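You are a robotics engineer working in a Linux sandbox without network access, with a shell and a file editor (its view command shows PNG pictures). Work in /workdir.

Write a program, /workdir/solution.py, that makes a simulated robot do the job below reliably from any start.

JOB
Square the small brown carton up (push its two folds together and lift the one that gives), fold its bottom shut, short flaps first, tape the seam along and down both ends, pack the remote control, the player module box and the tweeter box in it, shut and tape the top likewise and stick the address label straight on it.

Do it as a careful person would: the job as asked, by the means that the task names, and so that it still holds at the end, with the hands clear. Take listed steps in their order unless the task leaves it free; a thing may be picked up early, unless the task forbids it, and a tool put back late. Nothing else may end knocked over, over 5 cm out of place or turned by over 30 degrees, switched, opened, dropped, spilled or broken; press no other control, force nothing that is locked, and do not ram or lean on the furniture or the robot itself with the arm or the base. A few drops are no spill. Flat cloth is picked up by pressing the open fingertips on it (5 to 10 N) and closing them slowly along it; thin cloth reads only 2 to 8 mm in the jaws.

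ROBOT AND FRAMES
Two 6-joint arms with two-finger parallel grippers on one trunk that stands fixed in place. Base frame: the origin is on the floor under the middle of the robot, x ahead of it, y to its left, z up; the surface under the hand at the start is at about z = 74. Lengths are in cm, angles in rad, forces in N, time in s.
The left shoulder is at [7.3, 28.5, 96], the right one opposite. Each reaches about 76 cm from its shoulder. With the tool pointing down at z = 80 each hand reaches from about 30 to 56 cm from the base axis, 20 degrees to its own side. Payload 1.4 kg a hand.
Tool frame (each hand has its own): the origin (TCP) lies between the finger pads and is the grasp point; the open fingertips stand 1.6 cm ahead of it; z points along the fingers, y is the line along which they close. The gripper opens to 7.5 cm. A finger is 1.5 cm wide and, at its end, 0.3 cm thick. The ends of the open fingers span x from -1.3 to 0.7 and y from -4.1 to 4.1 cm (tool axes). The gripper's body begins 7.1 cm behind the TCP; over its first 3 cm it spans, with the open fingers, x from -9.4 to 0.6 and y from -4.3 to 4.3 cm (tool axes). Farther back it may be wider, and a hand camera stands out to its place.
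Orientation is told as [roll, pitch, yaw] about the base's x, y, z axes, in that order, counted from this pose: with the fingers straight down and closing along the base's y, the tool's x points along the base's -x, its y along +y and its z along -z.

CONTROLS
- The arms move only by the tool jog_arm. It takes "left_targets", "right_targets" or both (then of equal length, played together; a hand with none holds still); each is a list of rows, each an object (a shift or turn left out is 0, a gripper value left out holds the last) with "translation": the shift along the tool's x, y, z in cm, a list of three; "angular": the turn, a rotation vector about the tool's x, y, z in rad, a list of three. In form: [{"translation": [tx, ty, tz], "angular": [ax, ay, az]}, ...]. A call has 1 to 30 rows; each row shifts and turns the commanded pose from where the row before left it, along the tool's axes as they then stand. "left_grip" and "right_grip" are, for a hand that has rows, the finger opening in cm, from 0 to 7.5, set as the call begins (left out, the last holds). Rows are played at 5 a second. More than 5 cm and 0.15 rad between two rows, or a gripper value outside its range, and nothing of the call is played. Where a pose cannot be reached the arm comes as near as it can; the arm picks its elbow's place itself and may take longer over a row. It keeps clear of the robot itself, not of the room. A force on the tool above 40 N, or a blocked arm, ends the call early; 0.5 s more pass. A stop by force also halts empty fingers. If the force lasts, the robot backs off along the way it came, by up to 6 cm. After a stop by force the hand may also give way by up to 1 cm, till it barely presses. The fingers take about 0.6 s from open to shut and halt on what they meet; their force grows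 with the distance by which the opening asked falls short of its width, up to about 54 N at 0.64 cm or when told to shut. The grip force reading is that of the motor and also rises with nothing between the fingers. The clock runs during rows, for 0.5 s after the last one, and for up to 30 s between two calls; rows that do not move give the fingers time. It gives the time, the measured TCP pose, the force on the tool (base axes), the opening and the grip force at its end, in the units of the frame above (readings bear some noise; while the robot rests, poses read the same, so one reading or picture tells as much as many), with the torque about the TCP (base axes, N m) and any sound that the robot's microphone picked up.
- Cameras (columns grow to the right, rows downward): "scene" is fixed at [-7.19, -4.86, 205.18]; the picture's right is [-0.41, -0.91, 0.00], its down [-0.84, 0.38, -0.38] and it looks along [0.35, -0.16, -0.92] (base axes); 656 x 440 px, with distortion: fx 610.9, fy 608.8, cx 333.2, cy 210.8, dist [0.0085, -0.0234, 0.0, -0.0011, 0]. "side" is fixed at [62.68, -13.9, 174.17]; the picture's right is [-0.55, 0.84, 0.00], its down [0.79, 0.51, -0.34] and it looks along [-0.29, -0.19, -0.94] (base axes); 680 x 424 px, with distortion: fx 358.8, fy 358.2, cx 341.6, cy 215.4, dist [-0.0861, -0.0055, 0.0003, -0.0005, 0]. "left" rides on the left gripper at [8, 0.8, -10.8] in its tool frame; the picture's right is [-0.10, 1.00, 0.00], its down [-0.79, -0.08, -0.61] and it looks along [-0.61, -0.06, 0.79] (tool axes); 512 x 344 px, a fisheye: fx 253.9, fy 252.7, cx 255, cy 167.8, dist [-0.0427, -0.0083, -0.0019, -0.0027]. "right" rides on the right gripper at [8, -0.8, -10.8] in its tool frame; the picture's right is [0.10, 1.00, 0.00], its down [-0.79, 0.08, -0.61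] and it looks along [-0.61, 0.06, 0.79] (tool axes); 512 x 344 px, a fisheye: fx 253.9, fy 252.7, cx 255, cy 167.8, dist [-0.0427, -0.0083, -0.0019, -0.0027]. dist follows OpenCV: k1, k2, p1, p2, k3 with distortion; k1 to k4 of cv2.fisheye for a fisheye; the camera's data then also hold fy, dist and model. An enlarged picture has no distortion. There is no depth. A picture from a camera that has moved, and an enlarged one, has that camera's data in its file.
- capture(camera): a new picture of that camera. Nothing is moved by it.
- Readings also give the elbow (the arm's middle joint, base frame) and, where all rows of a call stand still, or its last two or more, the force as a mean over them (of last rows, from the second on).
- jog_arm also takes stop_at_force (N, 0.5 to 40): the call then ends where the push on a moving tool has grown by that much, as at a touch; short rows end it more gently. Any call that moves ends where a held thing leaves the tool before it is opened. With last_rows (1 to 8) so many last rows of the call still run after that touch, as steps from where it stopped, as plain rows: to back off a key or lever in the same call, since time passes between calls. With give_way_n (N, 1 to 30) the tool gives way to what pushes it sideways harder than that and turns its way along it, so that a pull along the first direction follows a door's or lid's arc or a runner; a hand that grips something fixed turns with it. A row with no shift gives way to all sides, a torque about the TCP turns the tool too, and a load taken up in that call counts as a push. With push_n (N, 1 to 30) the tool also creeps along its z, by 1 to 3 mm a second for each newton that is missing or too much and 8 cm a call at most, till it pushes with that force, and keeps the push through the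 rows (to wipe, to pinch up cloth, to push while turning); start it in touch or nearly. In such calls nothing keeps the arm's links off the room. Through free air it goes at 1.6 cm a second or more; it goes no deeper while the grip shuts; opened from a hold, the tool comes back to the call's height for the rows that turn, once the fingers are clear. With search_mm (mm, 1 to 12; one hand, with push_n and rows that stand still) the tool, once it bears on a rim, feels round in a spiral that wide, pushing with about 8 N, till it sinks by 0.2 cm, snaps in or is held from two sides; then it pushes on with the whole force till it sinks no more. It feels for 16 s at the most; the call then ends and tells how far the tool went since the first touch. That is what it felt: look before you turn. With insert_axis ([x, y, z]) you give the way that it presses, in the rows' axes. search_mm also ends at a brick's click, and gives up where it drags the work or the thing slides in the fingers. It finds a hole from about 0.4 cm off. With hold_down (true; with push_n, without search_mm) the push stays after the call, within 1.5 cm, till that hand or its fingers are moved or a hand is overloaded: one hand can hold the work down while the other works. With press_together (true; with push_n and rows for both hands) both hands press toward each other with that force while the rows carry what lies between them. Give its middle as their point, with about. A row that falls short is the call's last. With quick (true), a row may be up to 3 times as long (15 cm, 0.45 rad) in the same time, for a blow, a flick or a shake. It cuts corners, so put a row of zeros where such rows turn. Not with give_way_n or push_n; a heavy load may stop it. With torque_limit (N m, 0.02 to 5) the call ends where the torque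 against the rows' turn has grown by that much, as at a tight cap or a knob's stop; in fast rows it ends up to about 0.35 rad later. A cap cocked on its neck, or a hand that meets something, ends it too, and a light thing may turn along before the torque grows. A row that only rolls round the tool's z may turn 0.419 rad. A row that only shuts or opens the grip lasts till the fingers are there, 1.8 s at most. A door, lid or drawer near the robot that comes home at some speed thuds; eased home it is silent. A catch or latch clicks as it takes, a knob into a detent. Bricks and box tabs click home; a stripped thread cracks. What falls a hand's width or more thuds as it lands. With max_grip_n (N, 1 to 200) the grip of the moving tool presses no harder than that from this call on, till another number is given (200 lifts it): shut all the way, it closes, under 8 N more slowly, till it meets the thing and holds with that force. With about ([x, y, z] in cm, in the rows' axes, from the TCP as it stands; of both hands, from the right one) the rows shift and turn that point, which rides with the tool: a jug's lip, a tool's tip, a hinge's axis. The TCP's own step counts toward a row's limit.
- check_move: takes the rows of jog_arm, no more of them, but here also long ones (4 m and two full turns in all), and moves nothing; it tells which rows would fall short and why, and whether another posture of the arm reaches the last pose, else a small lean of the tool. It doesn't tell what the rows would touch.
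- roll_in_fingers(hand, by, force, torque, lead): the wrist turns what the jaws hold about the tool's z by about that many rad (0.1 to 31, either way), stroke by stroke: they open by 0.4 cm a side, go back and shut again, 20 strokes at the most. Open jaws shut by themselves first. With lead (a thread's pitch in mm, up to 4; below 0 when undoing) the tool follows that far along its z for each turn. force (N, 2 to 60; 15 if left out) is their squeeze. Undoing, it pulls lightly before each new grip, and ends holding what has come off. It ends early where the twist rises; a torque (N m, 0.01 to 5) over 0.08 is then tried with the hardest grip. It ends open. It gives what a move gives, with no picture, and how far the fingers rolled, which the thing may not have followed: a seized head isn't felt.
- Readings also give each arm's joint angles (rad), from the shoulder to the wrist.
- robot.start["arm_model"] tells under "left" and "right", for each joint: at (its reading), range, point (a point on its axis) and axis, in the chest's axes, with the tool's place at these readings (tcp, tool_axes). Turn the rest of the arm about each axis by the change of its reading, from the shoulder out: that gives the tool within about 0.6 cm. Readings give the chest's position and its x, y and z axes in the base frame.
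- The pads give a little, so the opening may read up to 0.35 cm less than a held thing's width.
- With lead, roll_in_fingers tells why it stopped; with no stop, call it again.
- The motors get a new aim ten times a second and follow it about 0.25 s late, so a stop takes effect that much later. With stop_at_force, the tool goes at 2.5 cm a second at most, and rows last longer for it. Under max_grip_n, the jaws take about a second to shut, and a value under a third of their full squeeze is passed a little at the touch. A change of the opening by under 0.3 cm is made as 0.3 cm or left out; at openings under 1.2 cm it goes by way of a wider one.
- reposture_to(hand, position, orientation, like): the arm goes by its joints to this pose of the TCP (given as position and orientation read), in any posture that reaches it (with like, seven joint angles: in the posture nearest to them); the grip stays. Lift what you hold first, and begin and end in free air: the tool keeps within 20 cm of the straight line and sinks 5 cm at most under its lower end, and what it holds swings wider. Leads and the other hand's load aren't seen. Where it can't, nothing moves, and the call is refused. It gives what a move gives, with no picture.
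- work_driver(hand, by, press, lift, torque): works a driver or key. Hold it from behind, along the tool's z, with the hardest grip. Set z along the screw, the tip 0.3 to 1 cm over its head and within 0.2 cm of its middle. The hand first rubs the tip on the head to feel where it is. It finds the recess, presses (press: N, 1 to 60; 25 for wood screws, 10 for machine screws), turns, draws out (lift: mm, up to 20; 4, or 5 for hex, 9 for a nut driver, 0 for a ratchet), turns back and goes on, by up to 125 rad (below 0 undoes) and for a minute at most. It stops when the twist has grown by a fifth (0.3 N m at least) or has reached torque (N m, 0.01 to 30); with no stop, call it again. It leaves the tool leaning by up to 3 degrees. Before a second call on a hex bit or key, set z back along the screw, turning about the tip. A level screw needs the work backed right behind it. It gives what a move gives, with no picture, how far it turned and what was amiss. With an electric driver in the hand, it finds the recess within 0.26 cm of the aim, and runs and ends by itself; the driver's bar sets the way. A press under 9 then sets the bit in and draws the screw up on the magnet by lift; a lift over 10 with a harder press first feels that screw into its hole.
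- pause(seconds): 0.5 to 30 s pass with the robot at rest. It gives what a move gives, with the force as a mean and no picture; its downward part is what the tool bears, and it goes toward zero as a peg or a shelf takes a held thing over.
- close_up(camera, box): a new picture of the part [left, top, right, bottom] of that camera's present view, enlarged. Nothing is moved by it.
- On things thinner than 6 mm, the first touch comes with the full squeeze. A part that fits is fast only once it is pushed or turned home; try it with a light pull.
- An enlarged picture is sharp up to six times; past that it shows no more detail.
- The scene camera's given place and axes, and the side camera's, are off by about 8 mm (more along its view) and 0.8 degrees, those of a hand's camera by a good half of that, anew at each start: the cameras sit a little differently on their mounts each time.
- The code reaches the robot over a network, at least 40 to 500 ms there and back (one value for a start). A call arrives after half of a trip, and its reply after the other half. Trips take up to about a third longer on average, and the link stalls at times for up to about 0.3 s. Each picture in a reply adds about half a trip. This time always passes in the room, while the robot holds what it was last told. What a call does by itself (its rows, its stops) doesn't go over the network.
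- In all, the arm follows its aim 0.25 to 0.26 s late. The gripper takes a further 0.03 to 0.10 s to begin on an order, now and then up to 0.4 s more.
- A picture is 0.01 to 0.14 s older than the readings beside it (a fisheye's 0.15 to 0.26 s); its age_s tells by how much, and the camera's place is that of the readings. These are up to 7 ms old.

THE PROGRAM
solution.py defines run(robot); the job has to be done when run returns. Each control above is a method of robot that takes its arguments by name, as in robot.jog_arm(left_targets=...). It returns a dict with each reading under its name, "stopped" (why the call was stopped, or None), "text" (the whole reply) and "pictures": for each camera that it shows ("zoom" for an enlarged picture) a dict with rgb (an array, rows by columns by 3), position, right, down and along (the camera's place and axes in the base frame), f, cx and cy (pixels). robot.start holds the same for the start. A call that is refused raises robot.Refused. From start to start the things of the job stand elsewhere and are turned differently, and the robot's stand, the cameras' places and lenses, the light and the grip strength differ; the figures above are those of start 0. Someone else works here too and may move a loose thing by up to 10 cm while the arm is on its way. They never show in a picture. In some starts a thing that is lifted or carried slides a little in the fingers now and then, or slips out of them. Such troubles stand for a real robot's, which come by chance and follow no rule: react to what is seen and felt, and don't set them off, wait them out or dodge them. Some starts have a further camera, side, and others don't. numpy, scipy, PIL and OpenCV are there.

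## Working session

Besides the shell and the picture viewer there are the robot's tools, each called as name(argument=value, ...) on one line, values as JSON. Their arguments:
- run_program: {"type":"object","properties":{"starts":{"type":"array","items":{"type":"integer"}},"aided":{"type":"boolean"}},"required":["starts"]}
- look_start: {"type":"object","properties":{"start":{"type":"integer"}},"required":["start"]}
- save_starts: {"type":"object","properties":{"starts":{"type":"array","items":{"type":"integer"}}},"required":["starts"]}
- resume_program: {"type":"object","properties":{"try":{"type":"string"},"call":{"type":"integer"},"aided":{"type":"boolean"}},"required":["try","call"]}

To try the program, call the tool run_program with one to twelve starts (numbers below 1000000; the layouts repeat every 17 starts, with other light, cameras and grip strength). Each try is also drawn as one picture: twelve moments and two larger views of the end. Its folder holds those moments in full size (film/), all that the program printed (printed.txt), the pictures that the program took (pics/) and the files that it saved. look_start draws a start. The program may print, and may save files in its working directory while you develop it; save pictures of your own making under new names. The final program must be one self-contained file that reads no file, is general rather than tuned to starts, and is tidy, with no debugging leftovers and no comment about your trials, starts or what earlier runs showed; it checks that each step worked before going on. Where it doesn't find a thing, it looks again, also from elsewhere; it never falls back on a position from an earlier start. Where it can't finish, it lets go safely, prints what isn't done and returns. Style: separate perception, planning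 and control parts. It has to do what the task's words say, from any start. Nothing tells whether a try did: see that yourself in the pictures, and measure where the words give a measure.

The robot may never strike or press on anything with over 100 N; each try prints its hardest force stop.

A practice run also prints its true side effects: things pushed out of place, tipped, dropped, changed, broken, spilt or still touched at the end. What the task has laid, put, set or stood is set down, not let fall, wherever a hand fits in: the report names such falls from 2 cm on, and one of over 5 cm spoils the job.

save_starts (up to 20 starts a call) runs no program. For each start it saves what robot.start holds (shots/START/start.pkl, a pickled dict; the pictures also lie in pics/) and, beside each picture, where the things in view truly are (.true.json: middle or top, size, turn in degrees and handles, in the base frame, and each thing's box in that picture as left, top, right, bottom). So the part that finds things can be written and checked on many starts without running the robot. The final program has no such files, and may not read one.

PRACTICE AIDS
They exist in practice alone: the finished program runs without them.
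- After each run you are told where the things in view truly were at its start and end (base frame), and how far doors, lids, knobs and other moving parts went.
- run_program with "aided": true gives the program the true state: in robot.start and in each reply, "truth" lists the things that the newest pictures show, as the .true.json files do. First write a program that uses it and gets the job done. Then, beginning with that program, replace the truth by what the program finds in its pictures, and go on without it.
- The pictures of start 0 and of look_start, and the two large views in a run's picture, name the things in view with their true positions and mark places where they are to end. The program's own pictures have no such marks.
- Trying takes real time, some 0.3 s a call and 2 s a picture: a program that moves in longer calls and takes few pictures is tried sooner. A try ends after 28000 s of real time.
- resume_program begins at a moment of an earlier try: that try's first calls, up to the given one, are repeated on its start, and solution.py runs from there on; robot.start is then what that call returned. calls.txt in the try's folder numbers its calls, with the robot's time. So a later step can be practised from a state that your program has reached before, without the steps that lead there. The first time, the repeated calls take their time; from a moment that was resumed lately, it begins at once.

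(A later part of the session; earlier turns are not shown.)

View /workdir/tmp/a.png

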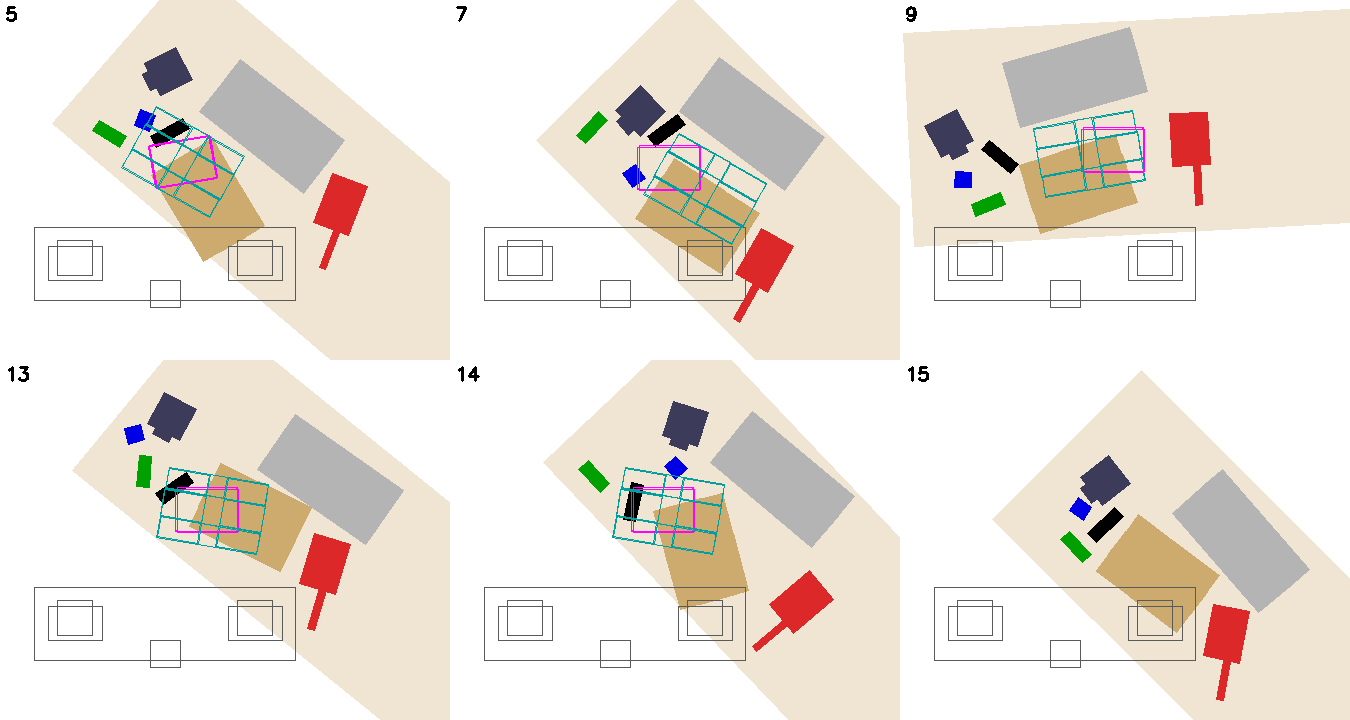

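```bash
cd /workdir && wc -l src/*.py
```

```text
   165 src/a_geometry.py
   296 src/b_models.py
   155 src/c1_pictures.py
   106 src/c2_search.py
   192 src/c3_fit.py
    65 src/c4_eyes.py
   187 src/c5_things.py
   192 src/d1_planning.py
   459 src/d2_plans.py
   154 src/d3_places.py
   219 src/e_control.py
   198 src/f_work.py
    34 src/g1_survey.py
    78 src/g2_things.py
   169 src/g3_carton.py
   129 src/g4_tape.py
    93 src/g5_pack.py
    56 src/h_run.py
  2947 total
```

```bash
cd /workdir && cat src/d1_planning.py && cat src/d3_places.py
```

```text
# =============================================================================
# Planning: hand postures, and clear ways between them
# =============================================================================

AMPLE = 3.
# The nearer a part of the finger is to its tip, the closer it may come to things.
FINGER_SLACK = np.repeat([9, 3, 1.7, 1.7, .7, .7, .5, .3], 2)
CLOSE_SLACK = np.r_[FINGER_SLACK + 1.7, [2.] * 9]
NO_SLACK = np.zeros(0)
JOINT_LEVERS = np.array([40., 40, 35, 30, 30, 25])


class Trouble(Exception):
    """Something cannot be done, or did not go as planned."""


@dataclass
class Aim:
    """A tool pose, and the force and torque that the tool is to exert there."""
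    pose: np.ndarray
    wrench: np.ndarray = field(default_factory=lambda: np.zeros(6))


def pushing(pose, force, point=TIP):
    return Aim(pose, wrench_at(pose, point, force))


def as_aims(way):
    return [aim if isinstance(aim, Aim) else Aim(aim) for aim in way]


class Ways:
    """Alternative ways for a hand to do something, as named stages of stacked aims or bare poses.

    Besides the room, the arm has to avoid some parts of the thing that it works on.
    The swept points are those that this thing passes through.
    """

    def __init__(self, opening, liking, avoid=Boxes(), swept=None, load=None, slack=FINGER_SLACK, **stages):
        self.opening, self.avoid, self.swept, self.load, self.slack = opening, avoid, swept, load, slack
        self.stages = {name: as_aims(way) for name, way in stages.items()}
        aims = [aim for way in self.stages.values() for aim in way]
        self.poses = np.stack(np.broadcast_arrays(*(aim.pose for aim in aims)), 1)
        self.wrenches = np.stack([np.broadcast_to(aim.wrench, (len(self.poses), 6)) for aim in aims], 1)
        self.liking = np.broadcast_to(liking, len(self.poses))

    def stage(self, name, number):
        count = len(self.poses)
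        return [Aim(np.broadcast_to(aim.pose, (count, 4, 4))[number], np.broadcast_to(aim.wrench, (count, 6))[number])
                for aim in self.stages[name]]


def chosen(ways, numbers):
    """For each stage of the ways with these numbers, each hand's aims."""
    return {name: {hand: ways[hand].stage(name, number) for hand, number in numbers.items()}
            for name in next(iter(ways.values())).stages}


def displace(stages, hand, motion):
    """Move all aims of a hand by a small motion in the room."""
    for ways in stages.values():
        ways[hand] = [replace(aim, pose=motion @ aim.pose) for aim in ways[hand]]


def leeway(gaps):
    """The room that a gap amounts to where the robot keeps clear of itself by its own reckoning."""
    return 3 * (gaps - .6)


def arm_gaps(some, others, slack):
    """For each of an arm's balls, the room to those of the other arm."""
    gaps = ball_gaps(some, others)
    gaps[..., :len(slack)] += slack
    return np.minimum(gaps, leeway(ball_gaps(some[..., 4:], others[..., 4:])))


def clearances(balls, obstacles, others=None, slack=NO_SLACK):
    """How far each ball of an arm stays from the table, the robot, the obstacles and other balls."""
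    gaps, reckoned = (obstacles + TRUNK + TABLE).gap(balls[..., :3]) - balls[..., 3], balls[..., :UPPER_ARM.start, 4:]
    gaps[..., :len(slack)] += slack
    gaps[..., UPPER_ARM] += [0, 3, 9]
    if others is not None:
        gaps = np.minimum(gaps, arm_gaps(balls, others, slack))
    loose = np.r_[:HAND_BALLS, UPPER_ARM.stop:balls.shape[-2]]
    for part, room in ((loose, ball_gaps(balls[..., loose, :], balls[..., UPPER_ARM, :]) + 1),
                       (slice(HAND_BALLS), leeway(ball_gaps(reckoned[..., :HAND_BALLS, :], balls[..., UPPER_ARM, 4:]))),
                       (slice(UPPER_ARM.start), leeway(TRUNK.gap(reckoned[..., :3]) - reckoned[..., 3]))):
        gaps[..., part] = np.minimum(gaps[..., part], room)
    return gaps


def rate(arm, ways, obstacles, others):
    """The ways within reach, best first: their numbers, their least room and the arm's balls."""
    joints, room = arm.solve(ways.poses)
    room = np.minimum(room.min(1), AMPLE)
    if ways.swept is not None:
        room = np.minimum(room, (obstacles + TRUNK).gap(ways.swept).min(-1))
    numbers = np.argsort(-worth(room) - ways.liking)[:np.clip(np.sum(room > -.5), 10, 300)]
    lead = (1 + FLEX) * deflection(arm.hand, joints[numbers], ways.wrenches[numbers])
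    balls = arm.balls(joints[numbers], ways.opening, ways.load, lead)
    room = np.minimum(room[numbers], clearances(balls, obstacles + ways.avoid, others, ways.slack).min((1, 2)))
    order = np.argsort(-worth(room) - ways.liking[numbers])[:16]
    return numbers[order], room[order], balls[order]


def worth(room):
    """Room is worth the more the scarcer it is."""
    return room + 4 * np.minimum(room, .7)


def choose(calibration, ways, obstacles, others=None):
    """The number of the best way for each hand, and the least room that these leave."""
    rated = {hand: rate(calibration.arm(hand), options, obstacles, others) for hand, options in ways.items()}
    if len(rated) == 1:
        (hand, (numbers, room, _)), = rated.items()
        return {hand: numbers[0]}, room[0]
    (left, left_room, left_balls), (right, right_room, right_balls) = rated[LEFT], rated[RIGHT]
    gaps = arm_gaps(left_balls[:, None], right_balls[None], np.minimum(FINGER_SLACK, 1.5))
    room = np.minimum(np.minimum(left_room[:, None], right_room), gaps.min((2, 3)) - .5)
    i, j = peak(worth(room) + ways[LEFT].liking[left, None] + ways[RIGHT].liking[right])
    return {LEFT: left[i], RIGHT: right[j]}, room[i, j]


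def stride(first, last):
    """About how far an arm's parts move between two sets of joint angles."""
    return norm((last - first) * JOINT_LEVERS)


def detours(arm, first, last):
    """Joint angles to pass through where the straight way is blocked."""
    ends = arm.pose(np.array([first, last]))
    up, back = grid([0, 4, 9, 15, 22], [0, 5, 10])
    raised, room = arm.solve((shift(z=up) @ ends[:, None] @ shift(z=-back)).reshape(-1, 4, 4))
    chance = np.random.default_rng(0)
    between = first + chance.random((110, 1)) * (last - first)
    between += [0, -.25, -.1, 0, 0, 0] + chance.normal(size=(110, 6)) * np.linspace(.15, .7, 110)[:, None]
    return np.clip(np.concatenate([raised[room > -7], between]), JOINT_LOW + .08, JOINT_HIGH - .08)


def route(arm, first, last, opening, load, obstacles, others):
    """The corners of a clear way from one set of joint angles to another, or None."""
    def gaps(joints):
        return clearances(arm.balls(joints, opening, load), obstacles, others)

    def clear(joints, margin):
        eased = end_gaps + (.1 * stride(ends, joints[:, None]) - .5)[..., None]
        return np.all(gaps(joints) > np.minimum(eased.min(1), margin), 1)

    def passable(a, b, margin):
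        return clear(np.linspace(a, b, int(stride(a, b) / 2) + 3), margin).all()

    ends = np.array([first, last])
    end_gaps = gaps(ends)
    if passable(first, last, 2.5):
        return ends
    for margin in (2.5, 1.2):
        nodes = np.concatenate([ends, detours(arm, first, last)])
        nodes = nodes[clear(nodes, margin)]
        costs = stride(nodes[:, None], nodes) + 6
        proven = set()
        for _ in range(400):
            before = dijkstra(costs, indices=1, return_predecessors=True)[1]
            if before[0] < 0:
                break
            way = [0]
            while way[-1] != 1:
                way.append(before[way[-1]])
            for a, b in set(zip(way, way[1:])) - proven:
                if not passable(nodes[a], nodes[b], margin):
                    costs[a, b] = costs[b, a] = 0
                    break
                proven.add((a, b))
            else:
                return nodes[way]
    return None


def viewing(target, ranges, slopes, bearings, rolls):
    """Tool poses that hold the hand's camera on a target, from all these places."""
    far, slope, bearing, roll = grid(ranges, slopes, bearings, rolls)
    return (at(target) @ posture(bearing, QUARTER - slope) @ shift(z=-far) @ turn(Z, roll)
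            @ turn(Y, -np.arcsin(GAZE[0])) @ at(-Calibration.LENS))


def in_step(routes):
    """The routes with corners added, so that all take equally many steps."""
    lengths = {hand: np.r_[0, np.cumsum(stride(way[:-1], way[1:]) + 1e-6)] for hand, way in routes.items()}
    shares = np.unique(np.concatenate([length / length[-1] for length in lengths.values()]))
    return {hand: np.transpose([np.interp(shares * lengths[hand][-1], lengths[hand], angles) for angles in way.T])
            for hand, way in routes.items()}


# =============================================================================
# Planning: where on the table to work
# =============================================================================

ENOUGH = 2.2
LAID_DOWN = shift(y=3)
# The strokes that turn the carton end for end: the angle reached, and the walls that are pinched.
HALF_TURN = (.87, 0), (2.27, -1), (np.pi, -2)


def best_place(calibration, candidates, likings, plans, obstacles, enough=ENOUGH):
    """The candidate with the best sum of its liking and of the least room that the plans for it leave.

    Where a plan is a list, the best of these ways counts.
    """
    best = -np.inf, None, None
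    for number in np.argsort(-likings)[:400]:
        room, untried = enough, plans(candidates[number])
        while worth(room) + likings[number] > best[0] + .15 and (plan := next(untried, None)):
            room = min(room, max(choose(calibration, ways, obstacles)[1] for ways in (plan if isinstance(plan, list) else [plan])))
        if worth(room) + likings[number] > best[0] + .15:
            best = worth(room) + likings[number], candidates[number], room
    if best[1] is None or best[2] < -1.5:
        raise Trouble('there is no place with enough room')
    return best[1]


def work_zone(spot):
    """The part of the table that the carton and the hands need at the work spot."""
    return standing(spot @ shift(y=1), vec(33, 29, 20))


def squaring_zone(carton, goal):
    zone = standing(goal, vec(44, 10, 20))
    for foot in blend(carton.foot, goal, [.33, .67, 1]):
        zone += standing(foot, vec(35, 24.5, 20))
    return zone


def in_the_way(world, zone):
    return [name for name in GOODS if name in world.places and zone.gap(bulk(name, world.places[name]).rim_points()).min() < .1]


def work_spot(calibration, world):
    """Where both hands can turn, shut and tape the carton."""
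    def plans(spot):
        upended = Carton(*planar(spot), upright=True, flaps=SHUT + OPEN)
        for name in BERTHS:
            yield [stowing(replace(upended, flaps=OPEN + SHUT), hand, name) for hand in HANDS]
        yield tipping(upended, spot @ LAID_DOWN)
        yield [raising(upended.rolled().placed(spot @ LAID_DOWN), spot, hand) for hand in HANDS]
        for shut in (replace(upended, flaps=SHUT + SHUT), upended):
            yield taping(shut)
            yield creasing(shut.folded({NEAR: 0}))
            yield tucking(shut.folded(dict(enumerate(OPEN))))
            yield closing_far(shut.folded({FAR: 0}))
            yield sliding(shut, spot @ turn(Z, .8), 0)
            yield holding(shut.folded({NEAR: 0, FAR: 0}))
            yield pressing(shut.folded({NEAR: .5}))
        yield truing(replace(upended, flaps=OPEN + OPEN), spot)

    x, y, yaw = grid(span(28, 44, 2), span(-24, 0, 2), np.radians(span(-105, -80, 5)))
    spots, obstacles = on_table(x, y, yaw), world.obstacles('carton', *GOODS)
    rims = apply(spots[:, None], ring(12.5, 13, vec()) + Z)
    inset = world.inset(rims).min(1)
    fits = (inset > 0) & (obstacles.gap(rims).min(1) > 1)
    likings = .2 * np.minimum(inset, 5) - .04 * abs(x - 39) - .02 * abs(y + 12) - 2 * abs(yaw + 1.62)
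    likings = likings[fits] - [.3 * len(in_the_way(world, work_zone(spot))) for spot in spots[fits]]
    return best_place(calibration, spots[fits], likings, plans, obstacles)


def squaring_spot(calibration, world, spot):
    """Where the flat carton is to lie so that both its folds are in reach, and the work spot is near."""
    carton = world.carton

    def plans(goal):
        yield squeezing(carton.placed(goal))
        yield [raising(replace(carton, shear=QUARTER).placed(goal @ shift(-WIDTH / 2)), spot, hand) for hand in HANDS]
        yield bending(replace(carton, shear=.6).placed(goal @ shift(-1.2)))

    along, across, yaw = grid(span(-8, 14, 2), span(-6, 8, 2), np.radians(span(-40, 10, 10)))
    goals, obstacles = spot @ turn(Z, yaw) @ shift(along, across), world.obstacles('carton', *GOODS)
    rims = np.array([passing(carton.boxes().rim_points(), carton.foot, blend(carton.foot, goal, [1, .67, .33])) for goal in goals])
    fits = (world.inset(rims).min(1) > -3) & (obstacles.gap(rims).min(1) > 1)
    likings = -.04 * np.hypot(along - 7, across) - 1.2 * abs(yaw)
    likings = likings[fits] - [.3 * len(in_the_way(world, squaring_zone(carton, goal) + work_zone(spot))) for goal in goals[fits]]
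    return best_place(calibration, goals[fits], likings, plans, obstacles)


def raising_spot(calibration, world, spot):
    """From where a hand can raise the lying carton; if possible, from where it is."""
    carton = world.carton

    def plans(goal):
        yield [raising(carton.placed(goal), spot, hand) for hand in HANDS]
        if goal is not goals[0]:
            yield sliding(carton, goal, 0)

    along, across, yaw = grid(span(-8, 8, 2), span(-3, 7, 2), np.radians(span(-30, 10, 10)))
    goals = [carton.foot, *spot @ turn(Z, yaw) @ shift(along, across)]
    likings = np.r_[.5, -.04 * np.hypot(along, across - 3) - 1.2 * abs(yaw)]
    return best_place(calibration, goals, likings, plans, world.obstacles('carton'), 1)


def siding(calibration, world, name, zone, taker):
    """A hand that can move a thing out of a zone, and a place for it; with a taker, one for that hand to grasp it at."""
    place, size, obstacles = world.places[name], GOODS[name][0], world.obstacles(name)
    rooms = {hand: choose(calibration, carrying(hand, name, place, place), obstacles)[1] for hand in HANDS}
    hands = [hand for hand in HANDS if rooms[hand] >= min(max(rooms.values()), 1)]

    def plans(choice):
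        if taker:
            yield grasping(choice[1], taker, name)
        yield carrying(choice[0], name, place, choice[1])

    step = 2 if taker else 3
    goals = on_table(*grid(span(21, 69, step), span(-54, 42, step), span(0, 2.6, .52)))
    rims = apply(goals[:, None], patch(*size[:2])[::5] + Z)
    room = np.minimum(np.minimum((obstacles + TRUNK).gap(rims), world.inset(rims) + .5), zone.gap(rims) + 1.5).min(1)
    if taker:
        room[calibration.arm(taker).solve(goals[:, None] @ packing_grip(name, symmetries(name)))[1].max(1) < .5] = 0
    goals, room = goals[room > 2], room[room > 2]
    likings = np.concatenate([.5 * np.minimum(room, 5) - .01 * distance(place, goals)[0]
                              - .1 * abs(norm((origin(goals) - SHOULDER[hand])[:, :2]) - 40) for hand in hands])
    return best_place(calibration, list(product(hands, goals)), likings, plans, obstacles, min(max(rooms.values()), ENOUGH))


def gun_stand(calibration, world, zone):
    """Where the gun can lie, near its place, so that the hand can take it the way that taping needs."""
    place = world.places[GUN]

    def plans(goal):
        yield taking_gun(goal)
        yield shifting_gun(place, goal)

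    x, y, yaw = grid(span(-8, 16, 4), span(-16, 4, 4), span(-2, 2, .25))
    goals = shift(x, y) @ place @ at(HUB) @ turn(Z, yaw) @ at(-HUB)
    rims, obstacles = passing(bulk(GUN, place).rim_points(), place, [goals]), world.obstacles(GUN)
    fits = np.minimum((obstacles + zone + TRUNK).gap(rims), world.inset(rims)).min(1) > 1
    likings = -.04 * np.hypot(x, y) - .4 * abs(yaw) - .5 * (np.hypot(x, y) + abs(yaw) > 0)
    return best_place(calibration, goals[fits], likings[fits], plans, obstacles)


def label_hold(calibration, world):
    """Which hand is to take the label and how, and the half of the lid for it."""
    def plans(choice):
        yield peeling(world.places['label'], *choice[0])
        yield labelling(world.carton, *choice[0], choice[1])

    choices = list(product(product(HANDS, (-QUARTER, QUARTER), span(-.6, .6, .2)), (-1, 1)))
    likings = np.array([-3 * abs(skew) for (_, _, skew), _ in choices])
    return best_place(calibration, choices, likings, plans, world.obstacles('label'))
```

```bash
cd /workdir && cat src/e_control.py src/f_work.py
```

```text
# =============================================================================
# Control
# =============================================================================

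ROW_SHIFT, ROW_TURN = 4.4, .132
# Friction keeps a joint this far behind its command.
JOINT_LAG = .004


@dataclass
class Load:
    """A thing in a hand: its foot in the tool's frame, and from that its balls and centre of weight."""
    name: str
    pose: np.ndarray
    width: float
    shape: np.ndarray
    weight: float = 0.
    balance: np.ndarray = field(default_factory=vec)

    @property
    def balls(self):
        return place_balls(self.pose, self.shape)


class Arms:
    """Moves the hands to true poses. The joints are springs, so a force is a command beyond the pose."""

    def __init__(self, robot, calibration):
        self.robot, self.calibration = robot, calibration
        self.readings = robot.start
        self.commands = {hand: read_pose(robot.start, hand) for hand in HANDS}
        self.aims = {hand: Aim(self.commands[hand]) for hand in HANDS}
        self.lags = {hand: np.zeros(6) for hand in HANDS}
        self.loads = {}

    def joints(self, hand):
        return read_joints(self.readings, hand)

    def bent(self, hand):
        """The joint angles with what the links give under their load."""
        joints, wrench = self.joints(hand), self.aims[hand].wrench + self._weight(hand, self.aims[hand].pose)
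        return joints - FLEX * deflection(hand, joints, wrench)

    def pose(self, hand):
        return self.calibration.arm(hand).pose(self.bent(hand))

    def miss(self, hand, point=TIP):
        """Where a point of the tool is, from where it is aimed."""
        return apply(self.pose(hand), point) - apply(self.aims[hand].pose, point)

    def opening(self, hand):
        return self.readings[hand + '_grip_width']

    def holds(self, hand):
        return hand in self.loads and abs(self.opening(hand) - self.loads[hand].width) < .8

    def load_balls(self, hand):
        return self.loads[hand].balls if hand in self.loads else None

    def balls(self, hand):
        return self.calibration.arm(hand).balls(self.joints(hand), self.opening(hand), self.load_balls(hand))

    def force(self, hand, point=TIP):
        """The force that a point of the tool exerts, judged by how far the joints trail their command."""
        read, pose = self.joints(hand), read_pose(self.readings, hand)
        trail = solve_joints(hand, self.commands[hand])[0] - self._resting_command(hand)
        per_newton = deflection(hand, read, wrench_at(pose, point, np.eye(3)))
        weights = np.sqrt(JOINT_STIFFNESS)
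        return np.linalg.lstsq((per_newton * weights).T, trail * weights, rcond=None)[0]

    def move(self, ways, pace=1., grips=None, **options):
        """Take each hand in straight lines through its aims (or bare poses), both hands in step."""
        count = max(len(way) for way in ways.values())
        corners = {}
        for hand, way in ways.items():
            aims = as_aims(way)
            corners[hand] = [self.aims[hand]] + aims + aims[-1:] * (count - len(aims))
        poses, wrenches = {hand: [] for hand in ways}, {hand: [] for hand in ways}
        for index in range(count):
            pieces = int(max(self._rows(aims[index].pose, aims[index + 1].pose) for aims in corners.values()) * 1.05) + 1
            shares = np.arange(1, pieces + 1) / pieces
            for hand, aims in corners.items():
                first, last = aims[index:index + 2]
                poses[hand].extend(blend(first.pose, last.pose, shares))
                wrenches[hand].extend(first.wrench + shares[:, None] * (last.wrench - first.wrench))
        self.aims.update({hand: aims[-1] for hand, aims in corners.items()})
        self._play({hand: self._command_joints(hand, np.array(poses[hand]), np.array(wrenches[hand])) for hand in ways},
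                   pace, grips, options)

    def push(self, ways, force):
        """Go through aims whose wrenches are those for one newton, with the force that it takes to keep up with them.

        The force is a first guess, and the last one is returned.
        """
        for aims in zip(*ways.values()):
            aims = dict(zip(ways, aims))
            for _ in range(4):
                self.move({hand: [Aim(aim.pose, force * aim.wrench)] for hand, aim in aims.items()}, .3)
                lag = -sum(self.miss(hand) @ aim.wrench[:3] for hand, aim in aims.items())
                give = sum(deflection(hand, self.joints(hand), aim.wrench) ** 2 @ JOINT_STIFFNESS for hand, aim in aims.items())
                force = np.clip(force + np.clip(.7 * lag / give, -2, 2), 1, 12)
                if lag < .4 * len(aims):
                    break
        return force

    def nudge(self, hand, direction):
        """Overcome the friction that keeps a pressing hand off its aim along a direction."""
        for _ in range(3):
            aim, off = self.aims[hand], self.miss(hand) @ direction
            if abs(off) > .3:
                self.move({hand: [Aim(aim.pose, aim.wrench + wrench_at(aim.pose, TIP, np.clip(-1.5 * off, -1, 1) * direction))]})

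    def lower(self, hand, way):
        """Go down through aims in short steps, and tell whether nothing held the hand up."""
        for aim in as_aims(way):
            first = self.aims[hand].pose
            for pose in blend(first, aim.pose, np.linspace(0, 1, int(distance(first, aim.pose)[0] / 2.2) + 2)[1:]):
                self.move({hand: [pose]}, .3)
                if self.miss(hand)[2] > 1.2:
                    return False
        return True

    def follow(self, routes, pace=1., grips=None):
        """Take the hands through free air by way of these joint angles."""
        poses = {hand: self.calibration.arm(hand).pose(joints) for hand, joints in routes.items()}
        self.aims.update({hand: Aim(way[-1]) for hand, way in poses.items()})
        self._play({hand: self._command_joints(hand, way, np.zeros(6)) for hand, way in poses.items()}, pace, grips, {})
        self.trim(*routes)

    def grip(self, openings, force=200):
        """Set the jaws, and wait until they are there."""
        self.move({hand: [self.aims[hand]] * 3 for hand in openings}, grips=openings, max_grip_n=force)

    def shut(self, force, *hands):
        """Shut the jaws until they press, and return the least opening that is left."""
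        self.grip(dict.fromkeys(hands, 0), force)
        for _ in range(3):
            if any(self.readings[hand + '_grip_force'] < 9 and self.opening(hand) > .12 for hand in hands):
                self.move({hand: [self.aims[hand]] * 2 for hand in hands})
        return min(map(self.opening, hands))

    def trim(self, *hands):
        """In free air a hand rests close to its command, which keeps the record of that from drifting."""
        for hand in hands:
            resting = tool_pose(hand, self._resting_command(hand))
            apart, turned = distance(self.commands[hand], resting)
            self.commands[hand] = blend(self.commands[hand], resting, .6 if apart < 1 and turned < .05 else 1.)

    def _resting_command(self, hand):
        read = self.joints(hand)
        return read + self.lags[hand] + deflection(hand, read, self._weight(hand, self.aims[hand].pose))

    @staticmethod
    def _rows(first, last):
        apart, turned = distance(first, last)
        return np.maximum(apart / ROW_SHIFT, turned / ROW_TURN)

    def _weight(self, hand, pose):
        load = self.loads.get(hand)
        return np.zeros(6) if load is None else wrench_at(pose, apply(load.pose, load.balance), load.weight * Z)

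    def _command_joints(self, hand, poses, wrenches):
        """Where a joint would pass its limit, the tool gives up its direction and keeps its tip in place."""
        arm, tips = self.calibration.arm(hand), apply(poses, TIP)
        for _ in range(6):
            joints = arm.solve(poses)[0]
            lead = (1 + FLEX) * deflection(hand, joints, wrenches + self._weight(hand, poses))
            commanded = np.clip(joints + lead, JOINT_LOW + [.03, .03, .35, .03, .03, .03], JOINT_HIGH - .03)
            if np.allclose(commanded, joints + lead):
                break
            poses = tip_at(tips, attitude(arm.pose(commanded - lead)))
        last = solve_joints(hand, self.commands[hand])[0] - self.lags[hand]
        for joints, step in zip(commanded, np.diff(commanded, axis=0, prepend=[last])):
            self.lags[hand] = np.clip(self.lags[hand] + step, -JOINT_LAG, JOINT_LAG)
            joints += self.lags[hand]
        return commanded

    def _play(self, paths, pace, grips, options):
        """Cut ways through commanded joint angles into rows, and play them."""
        paths = {hand: np.vstack([solve_joints(hand, self.commands[hand])[0], path]) for hand, path in paths.items()}
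        fine = [tool_pose(hand, np.linspace(path[:-1], path[1:], 9)) for hand, path in paths.items()]
        counts = np.max([8 * self._rows(poses[:-1], poses[1:]).max(0) for poses in fine], 0) // pace + 1
        poses = {hand: tool_pose(hand, np.concatenate([np.linspace(a, b, int(count) + 1)[1:]
                                                       for a, b, count in zip(path, path[1:], counts)]))
                 for hand, path in paths.items()}
        for start in range(0, int(counts.sum()), 30):
            self._jog({hand: np.concatenate([[self.commands[hand]], way[start:start + 30]]) for hand, way in poses.items()},
                      {hand + '_grip': float(np.clip(opening, 0, WIDE_OPEN)) for hand, opening in (grips or {}).items()} | options)

    def _jog(self, ways, arguments):
        """Play one call through commanded poses, and keep track of where it leaves the commands."""
        for hand, way in ways.items():
            arguments[hand + '_targets'] = [{'translation': origin(row).tolist(), 'angular': rotation_vector(row).tolist()}
                                            for row in inverse(way[:-1]) @ way[1:]]
        try:
            self.readings = self.robot.jog_arm(**arguments)
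        except self.robot.Refused as refusal:
            self._give_up(f'a move was refused ({refusal})')
        if self.readings['stopped']:
            self.commands = {hand: read_pose(self.readings, hand) for hand in HANDS}
            self._give_up(f'a move was stopped ({self.readings["stopped"]})')
        shorts = re.findall(r'(left|right) hand out of reach.*?row (\d+).*?short by ([\d.]+) cm', self.readings['text'])
        row = min(int(short[1]) for short in shorts) if shorts else len(way) - 1
        self.commands.update({hand: way[row] for hand, way in ways.items()})
        for hand, _, short in shorts:
            resting = tool_pose(hand, self._resting_command(hand))
            apart = distance(self.commands[hand], resting)[0]
            self.commands[hand] = blend(self.commands[hand], resting, min(float(short) / (apart + .01), 1))
        if any(float(short[2]) > 2 for short in shorts):
            self._give_up('a hand does not reach its aim')
        if row < len(way) - 1:
            self._jog({hand: np.concatenate([blend(self.commands[hand], way[row + 1], [0, .5]), way[row + 1:]])
                       for hand, way in ways.items()}, arguments)

    def _give_up(self, reason):
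        self.aims = {hand: Aim(self.pose(hand)) for hand in HANDS}
        raise Trouble(reason)


# =============================================================================
# The job: seeing, planning and moving put together
# =============================================================================

class Work:
    def __init__(self, robot):
        self.calibration = Calibration()
        self.arms = Arms(robot, self.calibration)
        self.eyes = Eyes(robot, self.arms, self.calibration)
        self.world = World()
        self.spot = self.gun_home = self.label_hold = None
        self.outcomes = []

    def choose(self, ways, *without):
        """The numbers of the best ways, and their room. A single hand also keeps clear of the other one."""
        others = None if len(ways) == 2 else self.arms.balls(OTHER[next(iter(ways))])
        return choose(self.calibration, ways, self.world.obstacles(*without), others)

    def room(self, ways, *without):
        return choose(self.calibration, ways, self.world.obstacles(*without))[1]

    def plan(self, ways):
        """The stages of the best ways to work on the carton."""
        return chosen(ways, self.choose(ways, 'carton')[0])

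    def approach(self, name, *plans, busy=False):
        """Take the hands to where the first good plan for a thing begins, and see that the thing is still there.

        Returns the plan's stages. A hand that has no part in it makes way, unless it is busy.
        """
        def made(plan):
            return plan(self.world.carton if name == 'carton' else self.world.places[name])

        for _ in range(3):
            rated = []
            for plan in plans:
                ways = made(plan)
                rated.append((*(self.choose(ways, name) if busy else choose(self.calibration, ways, self.world.obstacles(name))), plan))
                if rated[-1][1] > 1:
                    break
            numbers, room, plan = max(rated, key=lambda rating: rating[1])
            if room < -1.5:
                raise Trouble(f'the hands have no room at the {name}')
            ways, before = made(plan), self.world.place(name)
            self.go_to(ways, numbers, busy)
            self.look(name, stay=busy)
            apart, turned = distance(before, self.world.place(name))
            if apart < 2.5 and turned < .25:
                stages = chosen(made(plan), numbers)
                if apart + 10 * turned > .7:
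                    self.arms.move(stages['ready'])
                return stages
        raise Trouble(f'the {name} does not stay in its place')

    def go_to(self, ways, numbers, busy=False):
        """Take the hands to the first poses of these ways."""
        goals = {hand: ways[hand].poses[number, 0] for hand, number in numbers.items()}
        if len(ways) == 1 and not busy:
            (hand, number), = numbers.items()
            arm = self.calibration.arm(hand)
            needed = np.concatenate(arm.balls(arm.solve(ways[hand].poses[number])[0], WIDE_OPEN))
            if ball_gaps(self.arms.balls(OTHER[hand]), needed).min() < 7:
                goals[OTHER[hand]] = self.view(OTHER[hand], origin(goals[hand]), 38, others=needed + [0, 0, 0, 5] * 2)
        self.travel(goals, {hand: ways[hand].opening for hand in ways if hand not in self.arms.loads})

    def play(self, stages, **paces):
        for name, pace in paces.items():
            self.arms.move(stages[name], pace)

    def release(self, hand, place, opening):
        """Open the jaws, and note where their load is left."""
        name = self.arms.loads.pop(hand).name
        self.world.held.discard(name)
        self.world.places[name] = place
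        self.arms.aims[hand] = Aim(self.arms.aims[hand].pose)
        self.arms.grip({hand: opening})

    def regard(self, hand):
        """See how its load now lies in a hand."""
        load = self.arms.loads[hand]
        load.pose = fit_held(load.name, load.pose, *self.eyes.take(hand), self.calibration)
        return load

    def travel(self, goals, grips=None, without=()):
        """Take the hands through free air to poses, together if they can."""
        arms, obstacles = self.arms, self.world.obstacles(*without)
        openings = {hand: max(arms.opening(hand), (grips or {}).get(hand, 0)) for hand in HANDS}

        def balls(hand, joints):
            return self.calibration.arm(hand).balls(joints, openings[hand], arms.load_balls(hand))

        for order in permutations(goals):
            routes = {}
            for hand in order:
                arm, other = self.calibration.arm(hand), OTHER[hand]
                others = balls(other, routes[other][-1] if other in routes else arms.joints(other))
                goal = np.clip(arm.solve(goals[hand])[0], JOINT_LOW, JOINT_HIGH)
                routes[hand] = route(arm, arms.joints(hand), goal, openings[hand], arms.load_balls(hand), obstacles, others)
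                if routes[hand] is None:
                    break
            else:
                break
        else:
            raise Trouble('there is no clear way for the hands')
        together = in_step(routes)
        turns = [{hand: way[1:]} for hand, way in routes.items()]
        if len(routes) == 2:
            swept = [balls(hand, np.linspace(way[:-1], way[1:], 20)) for hand, way in together.items()]
            gaps = ball_gaps(*swept).min(-1)
            if gaps.min() > min(3, gaps[0, 0] - .3, gaps[-1, -1] - .3):
                turns = [{hand: way[1:] for hand, way in together.items()}]
        for ways in turns:
            arms.follow(ways, .55 if arms.loads.keys() & ways else 1., {hand: opening for hand, opening in (grips or {}).items() if hand in ways})

    def view(self, hand, target, far, liking=lambda joints: 0, others=None):
        """A pose from which the hand's camera sees a point, clear of other balls or else of the other arm."""
        poses = viewing(target, far * np.array([.9, 1.05, 1.2, 1.5, 2]), span(.6, 1.5, .15),
                        bearing(hand, target) + span(-1.4, 1.4, .35), span(-1, 1, .5))
        joints = self.calibration.arm(hand).solve(poses)[0]
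        eyes, screens = apply(poses, Calibration.LENS), self.world.obstacles('carton') + TRUNK
        hidden = np.mean([screens.hide(target + vec(aside, 0, 8), eyes) for aside in (-5, 0, 5)], 0)
        remote = np.maximum(norm(eyes - target) / far - 1.2, 0)
        ways = Ways(WIDE_OPEN, liking(joints) - stride(joints, self.arms.joints(hand)) / 80 - 6 * hidden - 12 * remote,
                    load=self.arms.load_balls(hand), slack=np.full(HAND_BALLS, -2.), look=[poses])
        others = self.arms.balls(OTHER[hand]) if others is None else others
        return poses[choose(self.calibration, {hand: ways}, self.world.obstacles(), others)[0][hand]]

    def look_around(self, targets=None, far=38):
        """Pictures from all cameras, with those of the hands on a point each, by default on either side of the table."""
        targets = targets or {LEFT: apply(self.world.table, vec(20, 22)), RIGHT: apply(self.world.table, vec(88, 22))}
        left, arm = self.view(LEFT, targets[LEFT], far, others=np.array([[30, -50, 105, 22.] * 2])), self.calibration.arm(LEFT)
        right = self.view(RIGHT, targets[RIGHT], far, others=arm.balls(arm.solve(left)[0], WIDE_OPEN))
        self.travel({LEFT: left, RIGHT: right})
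        return self.eyes.take(*HANDS, *self.eyes.fixed)

    def peer(self, target, direction):
        """Pictures of a point, with the right hand's camera in this direction from it."""
        def liking(joints):
            return 15 * unit(apply(tool_pose(RIGHT, joints), Calibration.LENS) - target) @ unit(direction)

        self.travel({RIGHT: self.view(RIGHT, target, 30, liking)})
        return self.eyes.watch(target, 25)

    def watch(self, name):
        middle = origin(self.world.carton.middle if name == 'carton' else self.world.places[name])
        return self.eyes.watch(middle, 25 if name == 'carton' else 20)

    def sight(self, name, pictures, first=False):
        """Find a thing in pictures: where it was or, failing that, anywhere on the table."""
        return any(recognise(self.world, name, pictures, self.calibration, anywhere) for anywhere in (False, True)[first:])

    def glance(self, name):
        return self.sight(name, self.watch(name))

    def look(self, name, stay=False):
        """See where a thing is now. Unless the hands have to stay, they look from elsewhere if need be."""
        if not self.glance(name) and not stay:
            self.seek(name, self.eyes.take(*self.eyes.fixed))

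    def seek(self, name, pictures, first=False):
        """Find a thing in these pictures or in further ones from other places."""
        if self.sight(name, pictures, first):
            return
        tries = [] if first else [dict.fromkeys(HANDS, origin(self.world.place(name)))]
        tries += [{hand: apply(self.world.table, vec(52 + SIDE[hand] * aside, deep)) for hand in HANDS}
                  for aside, deep in ((25, 30), (10, 18), (40, 12))]
        if not any(self.sight(name, self.look_around(targets, 32), first) for targets in tries):
            raise Trouble(f'the {name} is nowhere to be seen')

    def foresee(self, *outcomes):
        """Note the states in which the next moves may leave the carton, the intended one first."""
        self.outcomes = outcomes

    def judge(self):
        """See which of the foreseen states the carton is in, and return the pictures that show it."""
        world, outcomes = self.world, self.outcomes or [self.world.carton]
        world.carton, target = outcomes[0], origin(outcomes[0].middle)
        pictures = self.eyes.watch(target, 25)
        for attempt in range(3):
            if attempt == 2:
                pictures = self.look_around(dict.fromkeys(HANDS, target))
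            carton, estimate = find_carton(world, outcomes, pictures, self.calibration, anywhere=attempt > 0)
            if estimate.support > .45 - .03 * attempt:
                world.carton, self.calibration.errors, self.outcomes = carton, estimate.errors, []
                return pictures
        raise Trouble('the carton is not as expected')

    def check_flaps(self, angles):
        """See that the carton is in its place, with these flaps folded about so far."""
        world = self.world
        world.carton, pictures = world.carton.folded(angles), self.watch('carton')
        recognise(world, 'carton', pictures, self.calibration)
        seen = read_flaps(world, pictures)
        if any(seen.flaps[flap] < min(angle, QUARTER) - .3 for flap, angle in angles.items()):
            world.carton = seen
            raise Trouble('a flap does not fold')
```

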